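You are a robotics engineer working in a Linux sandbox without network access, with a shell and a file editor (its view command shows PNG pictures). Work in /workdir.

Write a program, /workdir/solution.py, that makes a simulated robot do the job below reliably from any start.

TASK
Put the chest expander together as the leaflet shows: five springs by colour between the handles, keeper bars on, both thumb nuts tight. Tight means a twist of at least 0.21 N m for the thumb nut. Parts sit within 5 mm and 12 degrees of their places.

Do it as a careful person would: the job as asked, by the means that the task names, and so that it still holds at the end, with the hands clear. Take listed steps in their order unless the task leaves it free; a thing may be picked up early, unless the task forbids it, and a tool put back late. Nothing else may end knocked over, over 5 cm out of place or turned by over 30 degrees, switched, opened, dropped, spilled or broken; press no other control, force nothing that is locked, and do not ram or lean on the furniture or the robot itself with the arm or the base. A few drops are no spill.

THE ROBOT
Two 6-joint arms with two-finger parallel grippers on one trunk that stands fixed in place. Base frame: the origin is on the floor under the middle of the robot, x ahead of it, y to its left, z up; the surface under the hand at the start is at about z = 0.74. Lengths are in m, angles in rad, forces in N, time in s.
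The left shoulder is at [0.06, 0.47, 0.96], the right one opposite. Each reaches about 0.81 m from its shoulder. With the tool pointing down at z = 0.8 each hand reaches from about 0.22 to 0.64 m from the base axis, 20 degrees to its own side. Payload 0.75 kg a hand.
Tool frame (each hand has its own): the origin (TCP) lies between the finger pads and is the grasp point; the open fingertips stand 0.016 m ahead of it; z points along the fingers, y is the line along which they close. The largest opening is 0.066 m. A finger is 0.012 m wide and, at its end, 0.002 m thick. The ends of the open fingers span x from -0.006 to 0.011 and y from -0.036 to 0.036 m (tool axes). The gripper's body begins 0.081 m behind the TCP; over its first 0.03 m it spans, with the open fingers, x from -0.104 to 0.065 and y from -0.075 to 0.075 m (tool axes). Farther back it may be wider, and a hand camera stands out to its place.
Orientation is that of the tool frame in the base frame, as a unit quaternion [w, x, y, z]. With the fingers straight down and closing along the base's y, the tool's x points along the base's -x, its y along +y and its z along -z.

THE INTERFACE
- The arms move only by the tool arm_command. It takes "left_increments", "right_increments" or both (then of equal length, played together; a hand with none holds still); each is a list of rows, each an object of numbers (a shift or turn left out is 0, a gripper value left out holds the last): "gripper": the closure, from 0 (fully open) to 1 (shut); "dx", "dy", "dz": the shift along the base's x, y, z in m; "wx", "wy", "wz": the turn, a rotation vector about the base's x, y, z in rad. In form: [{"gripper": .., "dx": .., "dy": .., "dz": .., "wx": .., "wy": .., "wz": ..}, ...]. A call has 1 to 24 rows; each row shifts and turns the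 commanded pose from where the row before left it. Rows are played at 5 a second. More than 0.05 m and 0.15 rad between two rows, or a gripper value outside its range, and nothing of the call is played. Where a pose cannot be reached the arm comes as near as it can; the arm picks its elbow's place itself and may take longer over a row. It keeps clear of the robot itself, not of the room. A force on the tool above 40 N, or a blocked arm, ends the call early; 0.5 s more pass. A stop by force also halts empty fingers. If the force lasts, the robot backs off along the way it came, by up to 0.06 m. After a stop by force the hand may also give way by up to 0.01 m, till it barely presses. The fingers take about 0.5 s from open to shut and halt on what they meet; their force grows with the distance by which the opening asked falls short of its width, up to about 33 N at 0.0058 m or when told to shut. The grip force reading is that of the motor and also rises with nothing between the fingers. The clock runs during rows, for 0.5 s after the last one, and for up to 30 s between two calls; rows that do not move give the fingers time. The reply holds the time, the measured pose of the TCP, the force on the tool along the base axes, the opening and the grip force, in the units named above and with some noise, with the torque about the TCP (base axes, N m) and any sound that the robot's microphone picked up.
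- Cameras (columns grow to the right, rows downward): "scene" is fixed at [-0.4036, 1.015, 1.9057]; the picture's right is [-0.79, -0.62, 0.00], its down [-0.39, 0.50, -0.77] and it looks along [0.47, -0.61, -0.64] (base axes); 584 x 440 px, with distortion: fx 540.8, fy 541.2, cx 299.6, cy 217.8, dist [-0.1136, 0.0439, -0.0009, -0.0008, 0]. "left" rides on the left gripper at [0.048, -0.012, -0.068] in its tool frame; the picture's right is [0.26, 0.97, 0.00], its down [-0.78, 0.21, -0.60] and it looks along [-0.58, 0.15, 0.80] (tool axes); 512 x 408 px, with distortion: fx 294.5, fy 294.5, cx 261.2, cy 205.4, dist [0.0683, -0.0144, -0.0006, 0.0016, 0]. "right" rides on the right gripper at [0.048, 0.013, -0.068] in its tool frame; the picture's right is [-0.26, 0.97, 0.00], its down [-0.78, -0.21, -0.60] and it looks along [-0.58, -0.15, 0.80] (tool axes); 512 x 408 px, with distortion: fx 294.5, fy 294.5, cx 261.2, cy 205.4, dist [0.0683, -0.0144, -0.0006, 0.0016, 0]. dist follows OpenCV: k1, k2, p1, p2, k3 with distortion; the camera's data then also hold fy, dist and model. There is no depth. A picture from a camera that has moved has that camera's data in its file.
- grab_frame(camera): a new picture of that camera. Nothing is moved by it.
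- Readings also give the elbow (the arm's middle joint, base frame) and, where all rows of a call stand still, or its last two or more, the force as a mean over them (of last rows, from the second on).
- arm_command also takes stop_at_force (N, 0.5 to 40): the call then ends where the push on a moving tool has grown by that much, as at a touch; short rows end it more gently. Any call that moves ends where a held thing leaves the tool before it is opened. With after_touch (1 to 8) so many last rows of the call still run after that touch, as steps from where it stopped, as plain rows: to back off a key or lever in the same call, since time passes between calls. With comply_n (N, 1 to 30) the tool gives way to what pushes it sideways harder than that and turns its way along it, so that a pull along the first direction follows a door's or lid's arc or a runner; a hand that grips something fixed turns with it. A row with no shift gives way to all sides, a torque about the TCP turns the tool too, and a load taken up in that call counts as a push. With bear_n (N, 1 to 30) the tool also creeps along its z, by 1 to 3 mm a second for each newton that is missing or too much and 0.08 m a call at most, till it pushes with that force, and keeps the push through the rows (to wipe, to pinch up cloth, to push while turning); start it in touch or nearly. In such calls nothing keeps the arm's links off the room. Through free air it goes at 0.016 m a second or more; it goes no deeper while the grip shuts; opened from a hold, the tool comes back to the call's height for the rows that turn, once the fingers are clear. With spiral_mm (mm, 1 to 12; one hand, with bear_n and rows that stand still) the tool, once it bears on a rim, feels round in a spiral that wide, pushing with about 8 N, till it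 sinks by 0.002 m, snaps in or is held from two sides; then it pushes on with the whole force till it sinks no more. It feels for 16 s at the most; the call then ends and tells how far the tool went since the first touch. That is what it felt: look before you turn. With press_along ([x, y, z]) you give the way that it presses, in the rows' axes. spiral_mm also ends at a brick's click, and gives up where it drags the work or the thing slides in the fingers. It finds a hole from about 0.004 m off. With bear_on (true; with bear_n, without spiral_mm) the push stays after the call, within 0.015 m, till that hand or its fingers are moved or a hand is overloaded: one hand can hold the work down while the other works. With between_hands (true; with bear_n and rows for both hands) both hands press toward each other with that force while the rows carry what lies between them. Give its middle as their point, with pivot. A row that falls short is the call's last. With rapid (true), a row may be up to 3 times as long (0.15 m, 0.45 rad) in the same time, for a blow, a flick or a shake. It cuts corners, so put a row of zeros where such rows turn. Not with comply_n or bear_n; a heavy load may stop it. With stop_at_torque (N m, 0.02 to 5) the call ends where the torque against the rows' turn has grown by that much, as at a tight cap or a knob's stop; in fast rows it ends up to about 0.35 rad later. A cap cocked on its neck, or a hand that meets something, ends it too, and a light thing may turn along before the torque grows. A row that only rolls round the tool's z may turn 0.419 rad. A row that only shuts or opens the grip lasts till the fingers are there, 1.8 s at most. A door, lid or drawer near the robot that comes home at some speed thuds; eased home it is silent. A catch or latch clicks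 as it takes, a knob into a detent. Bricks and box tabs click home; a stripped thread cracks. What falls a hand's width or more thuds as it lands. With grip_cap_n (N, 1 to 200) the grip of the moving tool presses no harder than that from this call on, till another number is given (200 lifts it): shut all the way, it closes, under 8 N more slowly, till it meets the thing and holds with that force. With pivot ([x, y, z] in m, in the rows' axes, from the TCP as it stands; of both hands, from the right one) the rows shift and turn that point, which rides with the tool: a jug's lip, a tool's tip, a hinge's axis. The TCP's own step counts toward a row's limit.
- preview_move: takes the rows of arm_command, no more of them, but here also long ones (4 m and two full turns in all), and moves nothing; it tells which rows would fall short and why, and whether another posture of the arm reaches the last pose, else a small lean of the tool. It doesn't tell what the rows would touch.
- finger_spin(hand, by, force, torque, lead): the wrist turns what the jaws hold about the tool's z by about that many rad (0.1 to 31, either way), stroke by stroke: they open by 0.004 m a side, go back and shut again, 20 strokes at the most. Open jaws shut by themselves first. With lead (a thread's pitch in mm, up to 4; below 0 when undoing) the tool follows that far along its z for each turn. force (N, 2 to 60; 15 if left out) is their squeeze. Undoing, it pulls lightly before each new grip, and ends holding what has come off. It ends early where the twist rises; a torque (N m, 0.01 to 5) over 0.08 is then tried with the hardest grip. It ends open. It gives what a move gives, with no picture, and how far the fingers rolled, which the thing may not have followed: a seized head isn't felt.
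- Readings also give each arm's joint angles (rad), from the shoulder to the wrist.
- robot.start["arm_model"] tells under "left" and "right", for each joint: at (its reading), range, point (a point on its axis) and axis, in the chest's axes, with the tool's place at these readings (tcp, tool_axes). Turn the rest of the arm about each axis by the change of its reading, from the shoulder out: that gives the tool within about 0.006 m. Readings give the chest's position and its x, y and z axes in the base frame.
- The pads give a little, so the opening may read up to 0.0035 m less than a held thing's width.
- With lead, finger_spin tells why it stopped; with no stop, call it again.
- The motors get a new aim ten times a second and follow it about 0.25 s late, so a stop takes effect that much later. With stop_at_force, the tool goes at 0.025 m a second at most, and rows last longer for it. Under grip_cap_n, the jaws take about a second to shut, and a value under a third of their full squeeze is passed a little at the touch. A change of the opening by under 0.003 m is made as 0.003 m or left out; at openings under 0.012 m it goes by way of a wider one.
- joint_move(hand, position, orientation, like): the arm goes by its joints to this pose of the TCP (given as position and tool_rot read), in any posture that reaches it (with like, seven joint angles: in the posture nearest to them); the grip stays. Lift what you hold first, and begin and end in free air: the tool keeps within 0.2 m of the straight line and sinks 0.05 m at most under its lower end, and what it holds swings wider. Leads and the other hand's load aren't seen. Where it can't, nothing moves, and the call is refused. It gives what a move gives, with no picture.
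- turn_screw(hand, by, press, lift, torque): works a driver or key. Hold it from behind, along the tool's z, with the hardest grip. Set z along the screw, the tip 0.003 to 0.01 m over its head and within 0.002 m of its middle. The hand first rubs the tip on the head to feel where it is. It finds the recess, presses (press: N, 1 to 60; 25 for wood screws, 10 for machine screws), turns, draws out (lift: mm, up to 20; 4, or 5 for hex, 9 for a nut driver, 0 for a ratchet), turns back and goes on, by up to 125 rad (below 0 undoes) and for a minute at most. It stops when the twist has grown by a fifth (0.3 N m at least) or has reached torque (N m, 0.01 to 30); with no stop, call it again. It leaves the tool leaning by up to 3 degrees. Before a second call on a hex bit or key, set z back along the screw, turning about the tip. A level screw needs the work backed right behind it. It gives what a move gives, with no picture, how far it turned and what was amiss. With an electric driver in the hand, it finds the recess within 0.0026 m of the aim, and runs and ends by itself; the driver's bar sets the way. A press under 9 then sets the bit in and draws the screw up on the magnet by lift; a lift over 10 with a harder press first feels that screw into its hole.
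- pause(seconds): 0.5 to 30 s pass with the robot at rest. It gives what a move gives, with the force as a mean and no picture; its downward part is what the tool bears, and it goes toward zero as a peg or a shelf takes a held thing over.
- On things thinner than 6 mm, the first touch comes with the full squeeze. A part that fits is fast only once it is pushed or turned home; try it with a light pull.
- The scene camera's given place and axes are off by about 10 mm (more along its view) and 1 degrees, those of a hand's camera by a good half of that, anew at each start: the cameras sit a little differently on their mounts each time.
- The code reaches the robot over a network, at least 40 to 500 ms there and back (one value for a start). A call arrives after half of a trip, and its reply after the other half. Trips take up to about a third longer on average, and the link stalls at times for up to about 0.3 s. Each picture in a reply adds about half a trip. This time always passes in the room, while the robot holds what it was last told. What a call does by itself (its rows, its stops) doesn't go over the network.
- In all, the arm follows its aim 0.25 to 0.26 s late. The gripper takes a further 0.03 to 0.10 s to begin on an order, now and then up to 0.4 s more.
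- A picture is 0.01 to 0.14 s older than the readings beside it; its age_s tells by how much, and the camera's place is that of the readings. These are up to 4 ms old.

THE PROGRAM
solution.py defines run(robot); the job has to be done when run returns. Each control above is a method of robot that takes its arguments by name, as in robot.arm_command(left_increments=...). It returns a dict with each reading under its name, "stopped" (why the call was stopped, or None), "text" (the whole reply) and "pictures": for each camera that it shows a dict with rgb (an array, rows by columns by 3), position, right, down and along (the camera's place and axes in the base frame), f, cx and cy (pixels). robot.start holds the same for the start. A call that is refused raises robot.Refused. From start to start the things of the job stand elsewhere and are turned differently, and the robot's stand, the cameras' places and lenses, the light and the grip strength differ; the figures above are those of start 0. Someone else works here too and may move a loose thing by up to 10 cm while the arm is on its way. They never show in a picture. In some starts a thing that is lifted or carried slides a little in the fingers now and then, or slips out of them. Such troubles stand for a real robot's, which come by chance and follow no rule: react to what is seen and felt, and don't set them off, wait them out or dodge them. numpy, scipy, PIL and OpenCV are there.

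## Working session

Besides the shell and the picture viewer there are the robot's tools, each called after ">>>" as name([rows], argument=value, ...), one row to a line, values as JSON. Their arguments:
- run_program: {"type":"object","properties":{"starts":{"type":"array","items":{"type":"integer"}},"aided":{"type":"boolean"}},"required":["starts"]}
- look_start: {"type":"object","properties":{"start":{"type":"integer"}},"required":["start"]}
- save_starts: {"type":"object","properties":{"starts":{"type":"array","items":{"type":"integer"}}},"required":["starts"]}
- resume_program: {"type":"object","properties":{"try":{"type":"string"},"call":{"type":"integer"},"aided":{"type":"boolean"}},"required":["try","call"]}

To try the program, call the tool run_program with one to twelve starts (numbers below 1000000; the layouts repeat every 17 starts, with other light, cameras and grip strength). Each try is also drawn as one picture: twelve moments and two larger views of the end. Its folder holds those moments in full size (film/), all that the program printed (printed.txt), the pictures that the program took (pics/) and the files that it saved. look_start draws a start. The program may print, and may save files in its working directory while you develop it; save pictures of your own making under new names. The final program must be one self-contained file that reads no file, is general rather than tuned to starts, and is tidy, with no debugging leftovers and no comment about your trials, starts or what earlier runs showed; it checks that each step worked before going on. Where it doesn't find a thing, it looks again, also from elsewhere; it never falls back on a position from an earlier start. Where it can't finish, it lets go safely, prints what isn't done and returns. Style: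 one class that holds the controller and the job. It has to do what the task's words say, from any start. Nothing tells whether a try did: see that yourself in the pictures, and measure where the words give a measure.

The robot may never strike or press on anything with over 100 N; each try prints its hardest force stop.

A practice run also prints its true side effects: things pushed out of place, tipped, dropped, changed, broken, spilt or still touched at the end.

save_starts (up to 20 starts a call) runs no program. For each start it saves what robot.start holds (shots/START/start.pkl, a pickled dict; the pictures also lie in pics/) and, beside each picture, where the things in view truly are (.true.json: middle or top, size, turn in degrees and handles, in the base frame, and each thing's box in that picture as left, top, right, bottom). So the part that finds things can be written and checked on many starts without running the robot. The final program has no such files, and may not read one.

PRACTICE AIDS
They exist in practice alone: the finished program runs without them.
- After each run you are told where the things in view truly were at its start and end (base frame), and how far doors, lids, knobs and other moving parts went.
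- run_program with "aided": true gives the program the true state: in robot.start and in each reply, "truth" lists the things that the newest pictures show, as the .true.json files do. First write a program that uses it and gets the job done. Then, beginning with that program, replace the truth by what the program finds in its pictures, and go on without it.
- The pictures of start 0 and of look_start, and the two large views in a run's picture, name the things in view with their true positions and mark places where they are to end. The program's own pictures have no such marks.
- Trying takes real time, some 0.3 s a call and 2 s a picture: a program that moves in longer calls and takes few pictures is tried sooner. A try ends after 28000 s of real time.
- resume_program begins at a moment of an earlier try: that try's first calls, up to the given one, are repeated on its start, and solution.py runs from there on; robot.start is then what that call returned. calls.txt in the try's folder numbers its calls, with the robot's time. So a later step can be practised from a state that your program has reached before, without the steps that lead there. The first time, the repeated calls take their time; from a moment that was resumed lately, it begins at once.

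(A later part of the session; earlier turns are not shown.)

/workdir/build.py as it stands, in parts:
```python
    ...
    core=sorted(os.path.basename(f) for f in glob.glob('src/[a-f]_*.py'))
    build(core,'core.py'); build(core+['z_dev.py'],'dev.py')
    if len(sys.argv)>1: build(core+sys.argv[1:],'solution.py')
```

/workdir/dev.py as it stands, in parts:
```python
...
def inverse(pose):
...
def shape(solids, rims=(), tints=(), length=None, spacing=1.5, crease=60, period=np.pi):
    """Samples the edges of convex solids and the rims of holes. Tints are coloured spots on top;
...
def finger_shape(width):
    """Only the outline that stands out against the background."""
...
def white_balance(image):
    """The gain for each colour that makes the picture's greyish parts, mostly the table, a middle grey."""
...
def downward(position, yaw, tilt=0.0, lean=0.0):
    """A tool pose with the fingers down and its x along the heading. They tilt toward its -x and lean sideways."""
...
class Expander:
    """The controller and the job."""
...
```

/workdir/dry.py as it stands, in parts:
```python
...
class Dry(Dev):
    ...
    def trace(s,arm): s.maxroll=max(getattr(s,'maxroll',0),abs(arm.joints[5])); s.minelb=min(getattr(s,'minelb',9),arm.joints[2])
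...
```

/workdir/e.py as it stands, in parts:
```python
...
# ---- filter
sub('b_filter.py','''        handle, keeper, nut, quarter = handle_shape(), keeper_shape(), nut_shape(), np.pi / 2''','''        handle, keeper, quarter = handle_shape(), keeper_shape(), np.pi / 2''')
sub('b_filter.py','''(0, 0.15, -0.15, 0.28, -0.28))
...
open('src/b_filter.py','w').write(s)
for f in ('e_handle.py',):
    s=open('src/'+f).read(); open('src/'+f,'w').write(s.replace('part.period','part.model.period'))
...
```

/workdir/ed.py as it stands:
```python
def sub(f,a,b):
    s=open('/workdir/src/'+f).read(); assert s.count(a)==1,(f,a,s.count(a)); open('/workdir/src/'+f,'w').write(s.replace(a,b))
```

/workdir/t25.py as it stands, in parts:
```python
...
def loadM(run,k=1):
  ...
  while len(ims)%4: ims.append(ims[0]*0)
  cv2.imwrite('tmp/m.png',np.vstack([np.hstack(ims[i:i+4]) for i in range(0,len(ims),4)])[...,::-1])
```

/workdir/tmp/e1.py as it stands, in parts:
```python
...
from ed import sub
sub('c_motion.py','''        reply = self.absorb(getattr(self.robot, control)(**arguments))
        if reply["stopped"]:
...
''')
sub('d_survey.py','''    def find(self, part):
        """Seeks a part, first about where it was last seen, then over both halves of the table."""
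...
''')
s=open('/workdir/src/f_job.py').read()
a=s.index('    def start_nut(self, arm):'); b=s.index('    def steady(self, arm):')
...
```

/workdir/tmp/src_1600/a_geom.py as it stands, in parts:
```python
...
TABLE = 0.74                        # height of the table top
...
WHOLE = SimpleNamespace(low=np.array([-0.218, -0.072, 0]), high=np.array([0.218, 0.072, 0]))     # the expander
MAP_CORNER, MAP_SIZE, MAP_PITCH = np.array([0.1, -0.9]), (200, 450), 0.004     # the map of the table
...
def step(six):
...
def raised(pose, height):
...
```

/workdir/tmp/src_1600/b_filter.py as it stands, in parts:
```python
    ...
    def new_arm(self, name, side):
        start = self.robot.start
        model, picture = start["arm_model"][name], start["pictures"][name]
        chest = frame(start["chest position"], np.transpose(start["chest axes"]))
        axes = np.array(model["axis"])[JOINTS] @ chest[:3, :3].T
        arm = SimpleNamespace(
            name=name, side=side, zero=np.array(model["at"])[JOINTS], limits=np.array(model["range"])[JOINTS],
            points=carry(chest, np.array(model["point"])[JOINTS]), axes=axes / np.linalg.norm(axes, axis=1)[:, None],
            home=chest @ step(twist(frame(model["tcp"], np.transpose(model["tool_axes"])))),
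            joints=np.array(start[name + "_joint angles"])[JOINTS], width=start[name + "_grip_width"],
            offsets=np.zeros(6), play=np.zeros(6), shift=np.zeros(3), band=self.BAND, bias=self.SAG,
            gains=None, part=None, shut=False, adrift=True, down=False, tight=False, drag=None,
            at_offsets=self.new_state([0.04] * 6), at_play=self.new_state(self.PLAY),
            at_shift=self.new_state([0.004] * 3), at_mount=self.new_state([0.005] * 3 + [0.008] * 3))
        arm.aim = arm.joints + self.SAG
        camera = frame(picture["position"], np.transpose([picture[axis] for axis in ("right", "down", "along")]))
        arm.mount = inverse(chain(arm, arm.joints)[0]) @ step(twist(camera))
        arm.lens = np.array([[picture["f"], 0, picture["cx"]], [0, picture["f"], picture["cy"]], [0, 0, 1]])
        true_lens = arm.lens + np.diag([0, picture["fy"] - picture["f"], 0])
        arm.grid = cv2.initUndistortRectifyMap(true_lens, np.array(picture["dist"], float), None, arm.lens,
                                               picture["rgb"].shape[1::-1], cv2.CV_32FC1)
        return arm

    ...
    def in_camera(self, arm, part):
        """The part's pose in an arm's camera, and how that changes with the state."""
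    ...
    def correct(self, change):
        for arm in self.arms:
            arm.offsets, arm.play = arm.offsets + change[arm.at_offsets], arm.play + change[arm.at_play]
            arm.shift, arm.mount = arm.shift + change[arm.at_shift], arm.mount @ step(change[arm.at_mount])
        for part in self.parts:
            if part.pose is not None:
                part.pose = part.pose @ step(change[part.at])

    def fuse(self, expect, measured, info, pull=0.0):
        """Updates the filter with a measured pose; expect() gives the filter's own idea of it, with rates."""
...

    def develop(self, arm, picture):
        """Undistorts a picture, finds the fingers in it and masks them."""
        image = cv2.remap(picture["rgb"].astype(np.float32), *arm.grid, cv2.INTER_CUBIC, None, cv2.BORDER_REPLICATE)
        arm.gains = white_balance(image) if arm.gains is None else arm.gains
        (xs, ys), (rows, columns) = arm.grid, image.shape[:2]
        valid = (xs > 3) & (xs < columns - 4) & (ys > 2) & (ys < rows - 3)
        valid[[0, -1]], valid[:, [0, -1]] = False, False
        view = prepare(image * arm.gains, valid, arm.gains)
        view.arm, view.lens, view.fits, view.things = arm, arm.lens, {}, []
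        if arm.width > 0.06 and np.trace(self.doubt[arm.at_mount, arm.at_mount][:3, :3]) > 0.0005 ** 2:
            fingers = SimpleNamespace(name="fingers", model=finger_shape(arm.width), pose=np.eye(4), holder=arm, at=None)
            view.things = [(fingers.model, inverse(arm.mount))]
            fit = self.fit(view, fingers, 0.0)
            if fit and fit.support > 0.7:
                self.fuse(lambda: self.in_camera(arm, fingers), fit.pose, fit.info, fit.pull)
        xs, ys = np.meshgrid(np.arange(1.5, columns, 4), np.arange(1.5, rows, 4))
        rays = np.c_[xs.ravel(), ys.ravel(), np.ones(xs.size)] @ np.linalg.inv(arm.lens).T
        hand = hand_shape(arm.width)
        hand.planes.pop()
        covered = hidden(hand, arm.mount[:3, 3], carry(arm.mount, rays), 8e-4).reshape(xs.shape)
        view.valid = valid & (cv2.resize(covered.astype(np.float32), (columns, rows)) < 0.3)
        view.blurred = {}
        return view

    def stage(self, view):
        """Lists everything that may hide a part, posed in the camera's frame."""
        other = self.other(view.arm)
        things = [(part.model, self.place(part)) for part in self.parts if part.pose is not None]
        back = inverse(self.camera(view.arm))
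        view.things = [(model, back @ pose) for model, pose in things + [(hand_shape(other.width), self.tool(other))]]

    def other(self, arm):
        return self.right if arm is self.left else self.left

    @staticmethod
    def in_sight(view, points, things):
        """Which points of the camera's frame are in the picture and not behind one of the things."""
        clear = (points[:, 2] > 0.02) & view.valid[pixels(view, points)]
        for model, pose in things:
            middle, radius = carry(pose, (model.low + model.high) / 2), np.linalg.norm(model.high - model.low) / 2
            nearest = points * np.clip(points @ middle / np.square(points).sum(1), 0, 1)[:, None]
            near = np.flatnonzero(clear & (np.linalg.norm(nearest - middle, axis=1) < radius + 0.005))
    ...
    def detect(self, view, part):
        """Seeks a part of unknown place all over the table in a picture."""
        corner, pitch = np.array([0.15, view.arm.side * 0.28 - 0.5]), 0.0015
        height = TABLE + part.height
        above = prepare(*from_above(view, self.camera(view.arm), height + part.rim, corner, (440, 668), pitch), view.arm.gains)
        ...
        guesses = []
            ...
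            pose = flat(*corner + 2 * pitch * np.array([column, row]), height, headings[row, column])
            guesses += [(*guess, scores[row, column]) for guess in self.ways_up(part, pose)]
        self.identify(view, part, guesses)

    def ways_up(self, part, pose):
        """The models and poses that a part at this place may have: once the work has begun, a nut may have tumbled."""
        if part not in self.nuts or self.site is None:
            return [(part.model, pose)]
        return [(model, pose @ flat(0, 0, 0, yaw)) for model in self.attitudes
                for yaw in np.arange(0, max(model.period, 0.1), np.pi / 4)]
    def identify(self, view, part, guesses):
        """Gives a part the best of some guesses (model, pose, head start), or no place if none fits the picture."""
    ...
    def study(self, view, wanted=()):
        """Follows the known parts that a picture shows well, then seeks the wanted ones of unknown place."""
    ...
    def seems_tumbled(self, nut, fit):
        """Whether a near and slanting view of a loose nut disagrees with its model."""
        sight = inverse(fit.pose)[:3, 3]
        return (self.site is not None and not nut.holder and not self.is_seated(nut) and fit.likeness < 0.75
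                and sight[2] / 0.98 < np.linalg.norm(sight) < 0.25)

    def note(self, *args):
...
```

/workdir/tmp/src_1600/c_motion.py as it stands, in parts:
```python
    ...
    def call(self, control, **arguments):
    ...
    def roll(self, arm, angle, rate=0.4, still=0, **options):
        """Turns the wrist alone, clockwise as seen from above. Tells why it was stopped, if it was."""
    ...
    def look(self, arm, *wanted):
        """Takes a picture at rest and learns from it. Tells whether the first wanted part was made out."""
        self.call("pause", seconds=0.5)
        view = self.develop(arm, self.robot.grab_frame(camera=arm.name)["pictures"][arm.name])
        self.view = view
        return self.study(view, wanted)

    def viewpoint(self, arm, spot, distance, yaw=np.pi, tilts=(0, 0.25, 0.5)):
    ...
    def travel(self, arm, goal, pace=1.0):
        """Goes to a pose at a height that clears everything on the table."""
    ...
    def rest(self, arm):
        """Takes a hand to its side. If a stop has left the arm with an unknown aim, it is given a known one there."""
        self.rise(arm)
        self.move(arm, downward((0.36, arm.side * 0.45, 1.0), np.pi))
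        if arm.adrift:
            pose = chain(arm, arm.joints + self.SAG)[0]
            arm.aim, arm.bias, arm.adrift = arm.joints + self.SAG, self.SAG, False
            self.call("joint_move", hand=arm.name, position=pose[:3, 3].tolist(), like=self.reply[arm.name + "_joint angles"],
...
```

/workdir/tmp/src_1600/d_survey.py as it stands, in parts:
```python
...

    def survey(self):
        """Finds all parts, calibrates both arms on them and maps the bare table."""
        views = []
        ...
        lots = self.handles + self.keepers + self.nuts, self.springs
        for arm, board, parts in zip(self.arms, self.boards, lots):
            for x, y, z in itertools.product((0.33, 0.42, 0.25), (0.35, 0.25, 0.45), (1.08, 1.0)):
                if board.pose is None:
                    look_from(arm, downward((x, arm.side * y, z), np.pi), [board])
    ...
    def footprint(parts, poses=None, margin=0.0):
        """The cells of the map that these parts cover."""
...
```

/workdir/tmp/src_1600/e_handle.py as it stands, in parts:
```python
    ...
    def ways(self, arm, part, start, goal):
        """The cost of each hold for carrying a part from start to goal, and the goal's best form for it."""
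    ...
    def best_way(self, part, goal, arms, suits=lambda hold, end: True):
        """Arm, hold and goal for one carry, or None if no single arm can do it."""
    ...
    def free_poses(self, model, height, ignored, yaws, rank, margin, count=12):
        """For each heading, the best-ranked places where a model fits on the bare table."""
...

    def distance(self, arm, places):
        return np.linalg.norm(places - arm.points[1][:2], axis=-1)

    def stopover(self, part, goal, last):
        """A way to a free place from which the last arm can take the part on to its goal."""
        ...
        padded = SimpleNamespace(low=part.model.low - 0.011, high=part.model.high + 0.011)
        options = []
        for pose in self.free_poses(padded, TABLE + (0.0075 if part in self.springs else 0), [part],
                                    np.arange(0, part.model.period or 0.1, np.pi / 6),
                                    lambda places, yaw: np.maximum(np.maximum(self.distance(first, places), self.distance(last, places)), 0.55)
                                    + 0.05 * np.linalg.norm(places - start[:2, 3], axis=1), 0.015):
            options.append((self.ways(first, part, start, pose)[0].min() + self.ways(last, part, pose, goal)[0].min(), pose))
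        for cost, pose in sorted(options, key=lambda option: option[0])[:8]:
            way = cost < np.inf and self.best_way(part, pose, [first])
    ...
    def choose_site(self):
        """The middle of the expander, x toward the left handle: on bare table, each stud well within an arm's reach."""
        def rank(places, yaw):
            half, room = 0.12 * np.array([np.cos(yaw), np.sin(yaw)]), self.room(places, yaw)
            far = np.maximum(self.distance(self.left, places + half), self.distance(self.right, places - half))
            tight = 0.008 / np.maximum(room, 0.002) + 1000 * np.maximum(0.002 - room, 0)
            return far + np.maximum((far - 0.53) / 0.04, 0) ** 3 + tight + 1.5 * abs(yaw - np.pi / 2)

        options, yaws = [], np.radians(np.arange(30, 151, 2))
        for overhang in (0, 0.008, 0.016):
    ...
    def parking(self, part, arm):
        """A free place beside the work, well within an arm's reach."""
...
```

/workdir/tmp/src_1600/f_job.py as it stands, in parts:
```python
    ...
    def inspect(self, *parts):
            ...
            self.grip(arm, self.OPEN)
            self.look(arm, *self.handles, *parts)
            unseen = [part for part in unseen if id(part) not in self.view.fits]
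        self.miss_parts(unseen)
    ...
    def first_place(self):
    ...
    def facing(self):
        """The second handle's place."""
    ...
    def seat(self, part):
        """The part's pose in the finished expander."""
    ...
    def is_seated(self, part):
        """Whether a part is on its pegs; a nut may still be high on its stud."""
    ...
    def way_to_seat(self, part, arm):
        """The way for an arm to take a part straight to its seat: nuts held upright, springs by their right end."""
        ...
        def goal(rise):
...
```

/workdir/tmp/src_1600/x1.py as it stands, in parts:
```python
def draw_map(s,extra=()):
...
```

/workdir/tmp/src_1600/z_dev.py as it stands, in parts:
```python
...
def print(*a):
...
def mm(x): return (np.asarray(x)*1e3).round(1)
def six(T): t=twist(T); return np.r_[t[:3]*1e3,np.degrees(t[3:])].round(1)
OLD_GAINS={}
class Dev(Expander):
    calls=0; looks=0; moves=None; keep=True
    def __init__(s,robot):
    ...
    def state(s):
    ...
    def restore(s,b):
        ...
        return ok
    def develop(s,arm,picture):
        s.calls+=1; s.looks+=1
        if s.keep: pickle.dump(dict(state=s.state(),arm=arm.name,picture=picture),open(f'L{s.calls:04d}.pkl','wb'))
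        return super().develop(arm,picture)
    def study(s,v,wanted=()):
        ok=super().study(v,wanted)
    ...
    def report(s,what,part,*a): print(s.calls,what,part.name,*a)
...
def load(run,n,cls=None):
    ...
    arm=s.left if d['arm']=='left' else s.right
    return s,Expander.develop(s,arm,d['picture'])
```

```bash
cd /workdir; cat > p1.py <<'E'
import sys; sys.path.insert(0,'/workdir')
from ed import sub
# --- stops and drift
sub('c_motion.py','''        for arm in self.arms:
            if reply["stopped"] and arm.name + "_increments" in arguments:
                arm.aim, arm.adrift = arm.joints + self.SAG, True
''','''        for arm in self.arms if reply["stopped"] else ():
            arm.aim, arm.adrift = arm.joints + self.SAG, True
''')
sub('c_motion.py','''        """Takes a hand to its side. If a stop has left the arm with an unknown aim, it is given a known one there."""''',
 '''        """Takes a hand to its side. An arm whose aim is no longer well known is given a new one there."""''')
sub('f_job.py','''            if arm.adrift:
                self.rest(arm)
''','''            arm.adrift |= np.abs(arm.bias - self.SAG)[[0, 3, 4, 5]].max() > 0.013
            if arm.adrift:
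                self.rest(arm)
''')
# --- calibration
sub('b_filter.py','''    def develop(self, arm, picture):
        """Undistorts a picture, finds the fingers in it and masks them."""
        image = cv2.remap(picture["rgb"].astype(np.float32), *arm.grid, cv2.INTER_CUBIC, None, cv2.BORDER_REPLICATE)
        arm.gains = white_balance(image) if arm.gains is None else arm.gains
        (xs, ys), (rows, columns) = arm.grid, image.shape[:2]
''','''    def picture(self, arm):
        """A picture of a hand's camera, taken at rest and undistorted."""
        self.call("pause", seconds=0.5)
        image = self.robot.grab_frame(camera=arm.name)["pictures"][arm.name]["rgb"].astype(np.float32)
        return cv2.remap(image, *arm.grid, cv2.INTER_CUBIC, None, cv2.BORDER_REPLICATE)

    @staticmethod
    def develop(arm, image):
        (xs, ys), (rows, columns) = arm.grid, image.shape[:2]
''')
sub('b_filter.py','''        if arm.width > 0.06 and np.trace(self.doubt[arm.at_mount, arm.at_mount][:3, :3]) > 0.0005 ** 2:
            fingers = SimpleNamespace(name="fingers", model=finger_shape(arm.width), pose=np.eye(4), holder=arm, at=None)
            view.things = [(fingers.model, inverse(arm.mount))]
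            fit = self.fit(view, fingers, 0.0)
            if fit and fit.support > 0.7:
                self.fuse(lambda: self.in_camera(arm, fingers), fit.pose, fit.info, fit.pull)
        xs, ys''','''        return view

    def find_fingers(self, arm, images):
        """Learns how the camera sits on the hand. The dark fingers stand out in the brightest of several pictures."""
        arm.gains = white_balance(np.vstack(images))
        view = self.develop(arm, np.max(images, axis=0))
        fingers = SimpleNamespace(kind="fingers", model=finger_shape(arm.width), pose=np.eye(4), holder=arm, at=None)
        view.things = [(fingers.model, inverse(arm.mount))]
        fits = filter(None, [self.fit(view, fingers, 0.0) for _ in range(3)])
        fit = max(fits, key=lambda fit: fit.support, default=None)
        self.report("fingers", arm, len(images), fit and round(fit.support, 2))
        if fit and fit.support > 0.98 - 0.04 * len(images):
            self.fuse(lambda: self.in_camera(arm, fingers), fit.pose, fit.info, fit.pull)
            arm.calibrated = True

    def masked(self, arm, image):
        """A developed picture without the camera's own fingers."""
        view, (rows, columns) = self.develop(arm, image), image.shape[:2]
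        xs, ys''')
sub('b_filter.py','''        view.valid = valid & (cv2.resize(covered.astype(np.float32), (columns, rows)) < 0.3)
        view.blurred = {}
''','''        view.valid &= cv2.resize(covered.astype(np.float32), (columns, rows)) < 0.3
''')
sub('b_filter.py','gains=None, part=None,','gains=None, calibrated=False, part=None,')
sub('c_motion.py','''        self.call("pause", seconds=0.5)
        view = self.develop(arm, self.robot.grab_frame(camera=arm.name)["pictures"][arm.name])
        self.view = view
        return self.study(view, wanted)
''','''        self.view = self.masked(arm, self.picture(arm))
        return self.study(self.view, wanted)
''')
sub('d_survey.py','''    def survey(self):
''','''    def calibrate(self, arm):
        """Shows a camera its own fingers before several backgrounds."""
        images = []
        for swing, y in ((0, 0.35), (0.8, 0.35), (-0.8, 0.3), (0, 0.15), (0.8, 0.45), (-0.4, 0.5), (1.4, 0.25)):
            if not arm.calibrated:
                self.travel(arm, downward((0.36, arm.side * y, 1.05), np.pi + arm.side * swing))
                images.append(self.picture(arm))
                if len(images) > 2:
                    self.find_fingers(arm, images)
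        if not arm.calibrated:
            raise RuntimeError(f"the {arm.name} camera does not show its fingers")

    def survey(self):
''')
sub('d_survey.py','''        for arm, board, parts in zip(self.arms, self.boards, lots):
''','''        for arm, board, parts in zip(self.arms, self.boards, lots):
            self.calibrate(arm)
''')
# dev hooks
sub('z_dev.py','''    def develop(s,arm,picture):
        s.calls+=1; s.looks+=1
        if s.keep: pickle.dump(dict(state=s.state(),arm=arm.name,picture=picture),open(f'L{s.calls:04d}.pkl','wb'))
        return super().develop(arm,picture)
''','''    def picture(s,arm):
        s.call("pause", seconds=0.5); picture=s.robot.grab_frame(camera=arm.name)["pictures"][arm.name]
        s.calls+=1; s.looks+=1
        if s.keep: pickle.dump(dict(state=s.state(),arm=arm.name,picture=picture),open(f'L{s.calls:04d}.pkl','wb'))
        return undistort(arm,picture)
''')
sub('z_dev.py','OLD_GAINS={}\n','''OLD_GAINS={}
def undistort(arm,picture): return cv2.remap(picture["rgb"].astype(np.float32), *arm.grid, cv2.INTER_CUBIC, None, cv2.BORDER_REPLICATE)
''')
sub('z_dev.py',"return s,Expander.develop(s,arm,d['picture'])","im=undistort(arm,d['picture'])\n    if arm.gains is None: arm.gains=white_balance(im)\n    return s,s.masked(arm,im)")
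E
python3 p1.py && python3 build.py; cat > t37.py <<'E'
import sys,glob
from dev import *
import dev
dev.print=lambda *a: None
for run in sorted(glob.glob(sys.argv[1])):
    st=pickle.load(open(run+'/start.pkl','rb')); fs=sorted(glob.glob(run+'/L*.pkl')); ds=[pickle.load(open(f,'rb')) for f in fs[:16]]
    e=pickle.load(open(run+'/M_end.pkl','rb')); se=Dev(SimpleNamespace(start=st)); se.restore(e['state'])
    for k,name in enumerate(('left','right')):
        o=[]
        for first in (0,2):
            s=Dev(SimpleNamespace(start=st)); arm=s.arms[k]; m0=arm.mount; s.report=lambda *a: o.append(a[3])
            ims=[undistort(arm,d['picture']) for d in ds if d['arm']==name][first:first+3]
            s.find_fingers(arm,ims); o.append(six(inverse(se.arms[k].mount)@arm.mount))
        builtins.print(run[5:],name[0],*o)
E
export OMP_NUM_THREADS=1; time python3 t37.py 'runs/027_start*'
```

```text
027_start205 l 1.0 [-0.1 -0.  -0.2  0.1  0.1  0. ] 1.0 [-0.2 -0.  -0.2  0.1  0.2  0. ]
027_start205 r 1.0 [ 0.   0.3 -0.2  0.1 -0.  -0. ] 1.0 [ 0.1  0.2 -0.1  0.1 -0.1 -0. ]
027_start206 l 1.0 [ 0.1 -0.   0.   0.1  0.   0. ] 1.0 [ 0.1 -0.   0.1  0.1  0.  -0. ]
027_start206 r 1.0 [ 0.3 -0.2 -0.2  0.1 -0.3 -0.1] 1.0 [ 0.3 -0.2 -0.2  0.1 -0.3 -0.1]
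027_start207 l 1.0 [-0.  -0.1 -0.2  0.1  0.1  0.1] 1.0 [-0.  -0.1 -0.2  0.1  0.1  0.1]
027_start207 r 1.0 [-0.   0.1 -0.3  0.1 -0.  -0. ] 1.0 [-0.   0.1 -0.3  0.1 -0.  -0. ]
027_start209 l 1.0 [ 0.  -0.  -0.2  0.1  0.1  0. ] 1.0 [ 0.  -0.  -0.2  0.1  0.1  0. ]
027_start209 r 1.0 [ 0.2 -0.  -0.2  0.  -0.2 -0. ] 1.0 [ 0.3 -0.  -0.1  0.  -0.2 -0. ]
027_start210 l 1.0 [ 0.1 -0.  -0.   0.1  0.1  0. ] 1.0 [ 0.  -0.1  0.   0.   0.1  0. ]
027_start210 r 0.97 [ 0.2  0.2 -0.5  0.  -0.1  0. ] 1.0 [ 0.1  0.2 -0.5  0.  -0.1  0. ]
027_start211 l 1.0 [-0.2  0.1  0.1  0.1  0.1  0.1] 1.0 [-0.3  0.1  0.1  0.1  0.2  0.1]
027_start211 r 1.0 [ 0.3  0.3 -0.2  0.2 -0.2 -0.1] 1.0 [ 0.2  0.3 -0.1  0.2 -0.2 -0.1]
027_start212 l 1.0 [-0.1  0.1 -0.3 -0.   0.1  0. ] 1.0 [-0.2  0.1 -0.3  0.   0.1  0. ]
027_start212 r 1.0 [-1.7 -1.7  5.6  0.1  0.3 -0.6] 1.0 [-1.7 -1.6  5.5  0.1  0.3 -0.6]
027_start214 l 1.0 [-0.2  0.   0.1  0.   0.1  0. ] 1.0 [-0.2  0.   0.1  0.   0.1  0. ]
027_start214 r 1.0 [ 0.1  0.  -0.2  0.  -0.1 -0.1] 0.96 [ 0.1  0.  -0.2  0.  -0.1 -0.1]
027_start215 l 1.0 [ 0.1  0.   0.   0.1 -0.   0.1] 1.0 [-0.  -0.   0.1  0.1  0.   0.1]
027_start215 r 1.0 [-0.   0.  -0.1  0.  -0.1  0. ] 0.98 [ 0.1  0.  -0.3  0.  -0.1  0. ]
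027_start216 l 1.0 [-0.1 -0.1  0.1  0.1  0.1  0.1] 1.0 [-0.1 -0.1  0.1  0.1  0.1  0.1]
027_start216 r 1.0 [ 0.2  0.1 -0.2  0.1 -0.1  0. ] 1.0 [ 0.2  0.1 -0.2  0.1 -0.1  0. ]
027_start217 l 1.0 [-0.1 -0.2 -0.2  0.   0.1  0. ] 1.0 [-0.  -0.2 -0.2  0.   0.1  0. ]
027_start217 r 1.0 [ 0.2 -0.1 -0.4 -0.1 -0.1 -0. ] 1.0 [ 0.2 -0.  -0.5 -0.  -0.1 -0. ]
027_start220 l 1.0 [-0.  -0.2 -0.1  0.   0.1  0.1] 1.0 [-0.  -0.2 -0.1  0.   0.1  0.1]
027_start220 r 0.99 [ 0.  -0.  -0.1  0.  -0.1 -0. ] 0.99 [ 0.1 -0.  -0.1  0.  -0.1 -0. ]
real	0m50.957s
user	0m49.298s
sys	0m1.347s
```

```bash
cd /workdir; cat > p2.py <<'E'
import sys; sys.path.insert(0,'/workdir')
from ed import sub
sub('b_filter.py','fit.support > 0.98 - 0.04 * len(images)','fit.support > 1.02 - 0.04 * len(images)')
# round parts keep their heading
sub('b_filter.py','part.pose = part.pose @ step(change[part.at])','part.pose = part.pose @ step(change[part.at] * (1, 1, 1, 1, 1, part.model.period > 0))')
# nuts on their studs
sub('b_filter.py','''            guesses += [(*guess, scores[row, column]) for guess in self.ways_up(part, pose)]
        self.identify(view, part, guesses)
''','''            guesses += [(*guess, scores[row, column]) for guess in self.ways_up(part, pose)]
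        if part in self.nuts and self.is_stud_ready(part):
            guesses.append((pattern, raised(self.seat(part), 0.003), 3))
        self.identify(view, part, guesses)

    def is_stud_ready(self, nut):
        return self.keepers[self.nuts.index(nut)] not in self.parts and self.handles[self.nuts.index(nut)].pose is not None
''')
sub('b_filter.py','''        """Whether a near and slanting view of a loose nut disagrees with its model."""
        sight = inverse(fit.pose)[:3, 3]
        return (self.site is not None and not nut.holder and not self.is_seated(nut) and fit.likeness < 0.75
                and sight[2] / 0.98 < np.linalg.norm(sight) < 0.25)
''','''        """Whether a near and slanting view shows a loose nut that is not clearly upright."""
        sight = inverse(fit.pose)[:3, 3]
        if self.site is None or nut.holder or not sight[2] / 0.98 < np.linalg.norm(sight) < 0.25:
            return False
        on_stud = self.is_stud_ready(nut) and np.linalg.norm((nut.pose - self.seat(nut))[:2, 3]) < 0.012
        return not on_stud and (fit.likeness < 0.75 or nut.model.angle > 0)
''')
sub('f_job.py','''            self.look(arm, *self.handles, *parts)
''','''            self.look(arm, *self.handles, *[part for part in parts if part is not self.other(arm).nut])
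''')
# away from the table's edge
sub('e_handle.py','''    def distance(self, arm, places):
''','''    def exposure(self, places):
        """How near these places are to the edge of the known table, over which a dropped part could roll."""
        inland = cv2.distanceTransform(self.table.astype(np.uint8), cv2.DIST_L2, 5) * MAP_PITCH
        columns, rows = np.rint((places - MAP_CORNER) / MAP_PITCH).astype(int).T
        return np.maximum(0.12 - inland[rows, columns], 0)

    def distance(self, arm, places):
''')
E
python3 p2.py; cat > t38.py <<'E'
from t25 import *
ims=[]
for run in sorted(glob.glob('runs/02[247]_start*'),key=lambda r:int(r.split('start')[1])%17):
    k=int(run.split('start')[1])%17
    if ims and k==last: continue
    s=loadM(run)
    if not s: continue
    last=k
    inland=cv2.distanceTransform(s.table.astype(np.uint8), cv2.DIST_L2, 5) * MAP_PITCH
    im=np.ascontiguousarray(draw_map(s,[(inland>0.1)&~s.footprint(s.parts),s.footprint([SimpleNamespace(model=WHOLE)],[s.site])&(np.indices(inland.shape).sum(0)%2==0)])[20:,40:-40]); cv2.putText(im,run[5:],(5,15),0,0.5,(255,255,255)); ims.append(im)
while len(ims)%4: ims.append(ims[0]*0)
cv2.imwrite('tmp/m.png',np.vstack([np.hstack(ims[i:i+4]) for i in range(0,len(ims),4)])[...,::-1])
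E
python3 build.py; python3 t38.py; sed -n 470,490p runs/027_start206/log.txt | cut -c1-200; grep -n "fetching\|Next" runs/027_start206/log.txt
```

```text
   L1125 l ok *ha78/0/0 *th86/0/2
1125 skew thumb nut -4.6 -5.1 [ 3.1  0.1 21.7]
1153 tightened thumb nut 0.13418255508297042 [-0.03  0.06  0.02  0.02  0.02  0.03  0.02  0.06  0.01 -0.01  0.03  0.05 -0.01  0.07  0.03  0.1   0.07  0.14  0.18  0.25  0.29  0.24  0.35  0.3   0.32  0.5
   L1164 l ok *ha74/0/1 *ha94/0/1 *th89/0/1
   L1169 r ok *ha93/0/1 *ha75/0/1 *th70/0/1
1169 square thumb nut -0.5 3.0 2.2 3.9
MARK 1169 1169 t 1627.8
STEP t 1628 wall 2702
Next: putting on the right thumb nut
   L1172 r ok *th90/0/0
   L1175 r ok *th87/0/2
1180 gripped thumb nut 25.3 [-0.5  0.7 -0.1 -0.6 -0.   0. ]
  STOP 1182 stopped in row 5 (right hand): the held thing left the tool; the commanded pose is now the measured one
  SOUND 1182 ['heard: thud, thud']
Trouble: stopped in row 5 (right hand): the held thing left the tool; the commanded pose is now the measured one
MARK 1182 1182 t 1646.6
STEP t 1647 wall 2712
   L1188 r FAIL da97/0/2 *th--
   L1190 r FAIL da98/0/2 *th--
   L1193 r FAIL da80/0/3 *th--
   L1196 l FAIL pa100/0/0 *th--
17:Next: the first handle
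23:Next: the first handle
35:Next: the second handle
47:Next: the second handle
59:Next: fetching the left keeper bar
70:Next: fetching the right keeper bar
81:Next: fetching the right keeper bar
93:Next: fetching the right keeper bar
104:Next: fetching the right thumb nut
116:Next: fetching the right thumb nut
127:Next: spring 3 (red spring)
150:Next: spring 2 (blue spring)
185:Next: spring 4 (blue spring)
210:Next: spring 1 (yellow spring)
232:Next: spring 5 (yellow spring)
254:Next: the left keeper bar
284:Next: the left keeper bar
316:Next: the right keeper bar
339:Next: putting on the left thumb nut
364:Next: running down the left thumb nut
396:Next: tightening the left thumb nut
416:Next: tightening the left thumb nut
448:Next: tightening the left thumb nut
478:Next: putting on the right thumb nut
```

View /workdir/tmp/m.png

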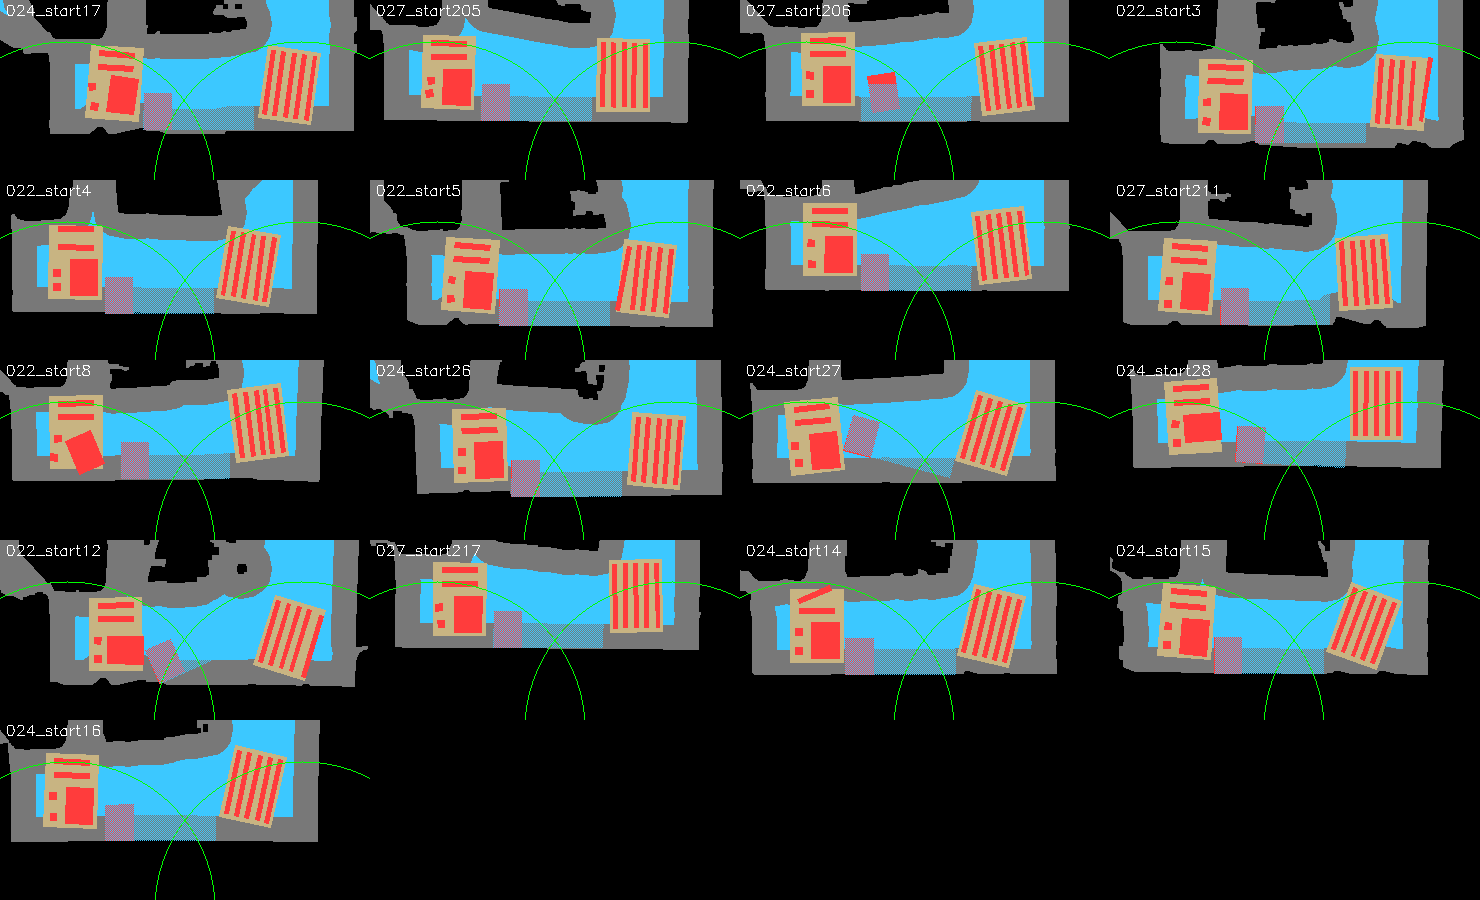

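```bash
cd /workdir; cat > p3.py <<'E'
import sys; sys.path.insert(0,'/workdir')
from ed import sub
sub('e_handle.py','return np.maximum(0.12 - inland[rows, columns], 0)','return np.maximum(1 - inland[rows, columns] / 0.12, 0) ** 2')
sub('e_handle.py','''        options = []
        for pose in self.free_poses(padded, TABLE + (0.0075 if part in self.springs else 0), [part],
                                    np.arange(0, part.model.period or 0.1, np.pi / 6),
                                    lambda places, yaw: np.maximum(np.maximum(self.distance(first, places), self.distance(last, places)), 0.55)
                                    + 0.05 * np.linalg.norm(places - start[:2, 3], axis=1), 0.015):
            options.append((self.ways(first, part, start, pose)[0].min() + self.ways(last, part, pose, goal)[0].min(), pose))
''','''        height, yaws = TABLE + 0.0075 * (part in self.springs), np.arange(0, part.model.period or 0.1, np.pi / 6)

        def rank(places, _):
            far = np.maximum(self.distance(first, places), self.distance(last, places)).clip(0.55)
            return far + 0.06 * self.exposure(places) + 0.05 * np.linalg.norm(places - start[:2, 3], axis=1)

        options = [(self.ways(first, part, start, pose)[0].min() + self.ways(last, part, pose, goal)[0].min()
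                    + self.exposure(pose[:2, 3]), pose) for pose in self.free_poses(padded, height, [part], yaws, rank, 0.015)]
''')
sub('e_handle.py','''        def rank(places, yaw):
            aside = np.linalg.norm(places - self.site[:2, 3], axis=1)
            return np.abs(self.distance(arm, places) - 0.42) + 0.1 * aside + 10 * np.maximum(0.3 - aside, 0)

        padded = SimpleNamespace(low=part.model.low - 0.02, high=part.model.high + 0.02)
        return next(self.free_poses(padded, TABLE, [part], [np.pi / 2], rank, 0.01))
''','''        def rank(places, _):
            aside, far = np.linalg.norm(places - self.site[:2, 3], axis=1), self.distance(arm, places)
            return (np.abs(far - 0.42) + 0.1 * aside + 0.5 * self.exposure(places)
                    + 10 * np.maximum(0.3 - aside, 0) + 10 * np.maximum(far - 0.54, 0))

        padded = SimpleNamespace(low=part.model.low - 0.02, high=part.model.high + 0.02)
        options = [pose for yaw in (np.pi / 2, 0) for pose in self.free_poses(padded, TABLE, [part], [yaw], rank, 0.01, 1)]
        if not options:
            raise RuntimeError("there is no room on the table")
        return min(options, key=lambda pose: rank(pose[:2, 3], 0))
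''')
E
python3 p3.py; cat > t38.py <<'E'
from t25 import *
ims=[]
for run in sorted(glob.glob('runs/02[247]_start*'),key=lambda r:int(r.split('start')[1])%17):
    k=int(run.split('start')[1])%17
    if ims and k==last: continue
    s=loadM(run)
    if not s: continue
    last=k; s.site=s.choose_site()
    s.handles[0].pose=s.first_place(); s.handles[1].pose=s.facing(); ex=[]; o=[]
    for p in (s.right.keeper,s.right.nut):
        spot=s.parking(p,s.right); w=s.stopover(p,spot,s.right); ex.append(s.footprint([p,p],[spot,w.goal])); p.pose=w.goal
        w2=s.best_way(p,spot,[s.right]); p.pose=spot; w3=s.way_to_seat(p,s.right)
        o+=[mm(w.goal[:2,3]),round(float(s.exposure(w.goal[:2,3])),2),round(w.cost,2),w2 and round(w2.cost,2),mm(spot[:2,3]),round(float(s.exposure(spot[:2,3])),2),w3 and round(w3.cost,2),'|']
    builtins.print(k,*o)
    im=np.ascontiguousarray(draw_map(s,ex)[20:,40:-40]); cv2.putText(im,run[5:],(5,15),0,0.5,(255,255,255)); ims.append(im)
while len(ims)%4: ims.append(ims[0]*0)
cv2.imwrite('tmp/m.png',np.vstack([np.hstack(ims[i:i+4]) for i in range(0,len(ims),4)])[...,::-1])
E
python3 build.py; time python3 t38.py
```

```text
Traceback (most recent call last):
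  File "/workdir/t38.py", line 11, in <module>
    spot=s.parking(p,s.right); w=s.stopover(p,spot,s.right); ex.append(s.footprint([p,p],[spot,w.goal])); p.pose=w.goal
  File "/workdir/dev.py", line 1390, in parking
    return min(options, key=lambda pose: rank(pose[:2, 3], 0))
  File "/workdir/dev.py", line 1390, in <lambda>
    return min(options, key=lambda pose: rank(pose[:2, 3], 0))
                                         ~~~~^^^^^^^^^^^^^^^^
  File "/workdir/dev.py", line 1382, in rank
    aside, far = np.linalg.norm(places - self.site[:2, 3], axis=1), self.distance(arm, places)
                 ~~~~~~~~~~~~~~^^^^^^^^^^^^^^^^^^^^^^^^^^^^^^^^^^^
numpy.exceptions.AxisError: axis 1 is out of bounds for array of dimension 1

real	0m3.000s
user	0m3.124s
sys	0m0.054s
```

View /workdir/tmp/m.png

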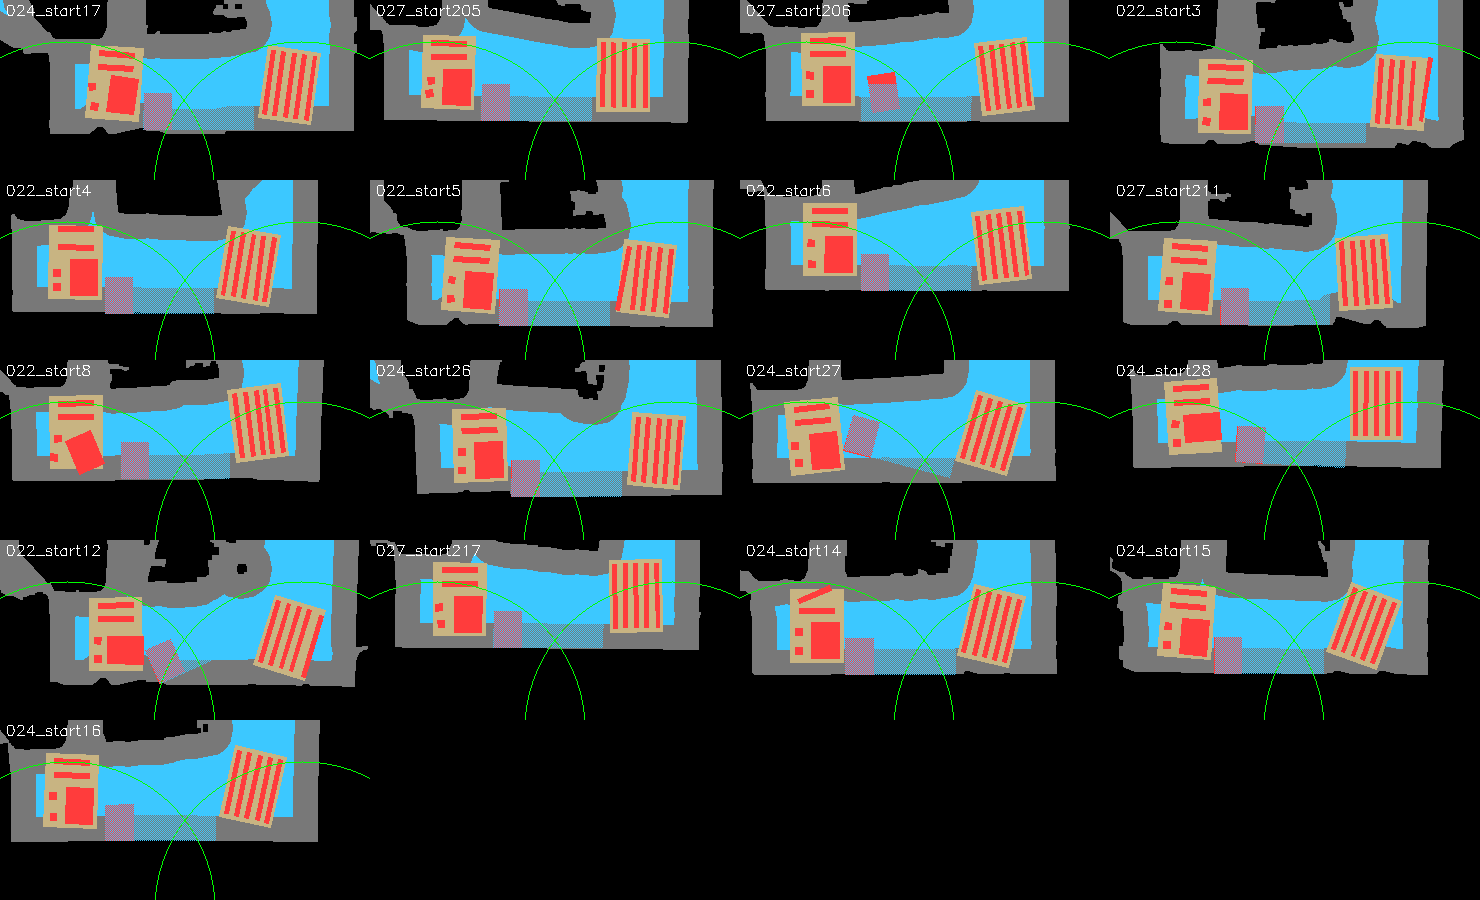

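```bash
cd /workdir; sed -i 's/aside, far = np.linalg.norm(places - self.site\[:2, 3\], axis=1)/aside, far = np.linalg.norm(places - self.site[:2, 3], axis=-1)/' src/e_handle.py; python3 build.py; export OMP_NUM_THREADS=1; time python3 t38.py
```

```text
0 [364.   0.] 0.09 0.1 0.09 [ 464. -580.] 0.03 0.01 | [352.  -4.] 0.16 0.03 0.0 [ 580. -592.] 0.07 0.0 |
1 [424.  48.] 0.04 0.09 0.52 [ 476. -424.] 0.0 0.06 | [384.  16.] 0.28 0.03 0.17 [ 592. -428.] 0.01 0.06 |
2 [408.  36.] 0.11 0.07 0.32 [ 484. -484.] 0.04 0.01 | [404.   4.] 0.13 0.17 0.17 [ 600. -464.] 0.0 0.0 |
3 [344.   0.] 0.0 0.05 0.02 [ 460. -588.] 0.07 0.01 | [348.  -4.] 0.0 0.01 0.0 [ 548. -272.] 0.01 0.0 |
4 [368.  32.] 0.09 0.06 0.31 [ 476. -420.] 0.0 0.02 | [372.  40.] 0.07 0.0 0.24 [ 592. -428.] 0.01 0.0 |
5 [344.   0.] 0.0 0.04 0.01 [ 476. -532.] 0.02 0.02 | [344.   0.] 0.0 0.04 0.0 [ 524. -224.] 0.01 0.0 |
6 [436.  24.] 0.22 0.58 0.33 [ 480. -476.] 0.02 0.01 | [420.   0.] 0.36 0.19 0.2 [ 596. -460.] 0.0 0.0 |
7 [348.   8.] 0.0 0.07 0.03 [ 488. -432.] 0.03 0.02 | [336.  12.] 0.02 0.15 0.0 [ 372. -436.] 0.05 0.0 |
8 [428.  60.] 0.05 0.08 0.53 [ 480. -464.] 0.09 0.01 | [412.   0.] 0.13 0.17 0.17 [ 596. -448.] 0.03 0.0 |
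9 [352.   0.] 0.09 0.06 0.03 [ 472. -560.] 0.0 0.01 | [344.   0.] 0.13 0.0 0.0 [ 588. -568.] 0.02 0.0 |
10 [420.  68.] 0.04 0.08 0.85 [ 476. -432.] 0.05 0.13 | [412.  32.] 0.07 0.06 0.32 [ 592. -456.] 0.19 0.13 |
11 [448.  12.] 0.28 0.64 0.45 [ 488. -480.] 0.02 0.02 | [464.   4.] 0.16 0.32 0.34 [ 452. -320.] 0.22 0.02 |
12 [344.   0.] 0.01 0.05 0.02 [ 456. -608.] 0.11 0.01 | [344.   0.] 0.01 0.0 0.0 [ 592. -560.] 0.0 0.0 |
13 [456.  16.] 0.14 0.61 0.48 [ 480. -480.] 0.03 0.01 | [452.  -4.] 0.16 0.32 0.31 [ 596. -480.] 0.02 0.0 |
14 [364.  28.] 0.09 0.06 0.25 [ 476. -440.] 0.07 0.02 | [360.  36.] 0.11 0.0 0.21 [ 360. -404.] 0.11 0.0 |
15 [364.  32.] 0.09 0.07 0.3 [ 428. -448.] 0.07 0.02 | [368.  36.] 0.07 0.0 0.2 [ 544. -476.] 0.25 0.0 |
16 [432.  64.] 0.04 0.09 0.87 [ 480. -428.] 0.01 0.14 | [408.  36.] 0.16 0.04 0.32 [ 596. -444.] 0.05 0.14 |
real	0m45.908s
user	0m45.403s
sys	0m0.143s
```

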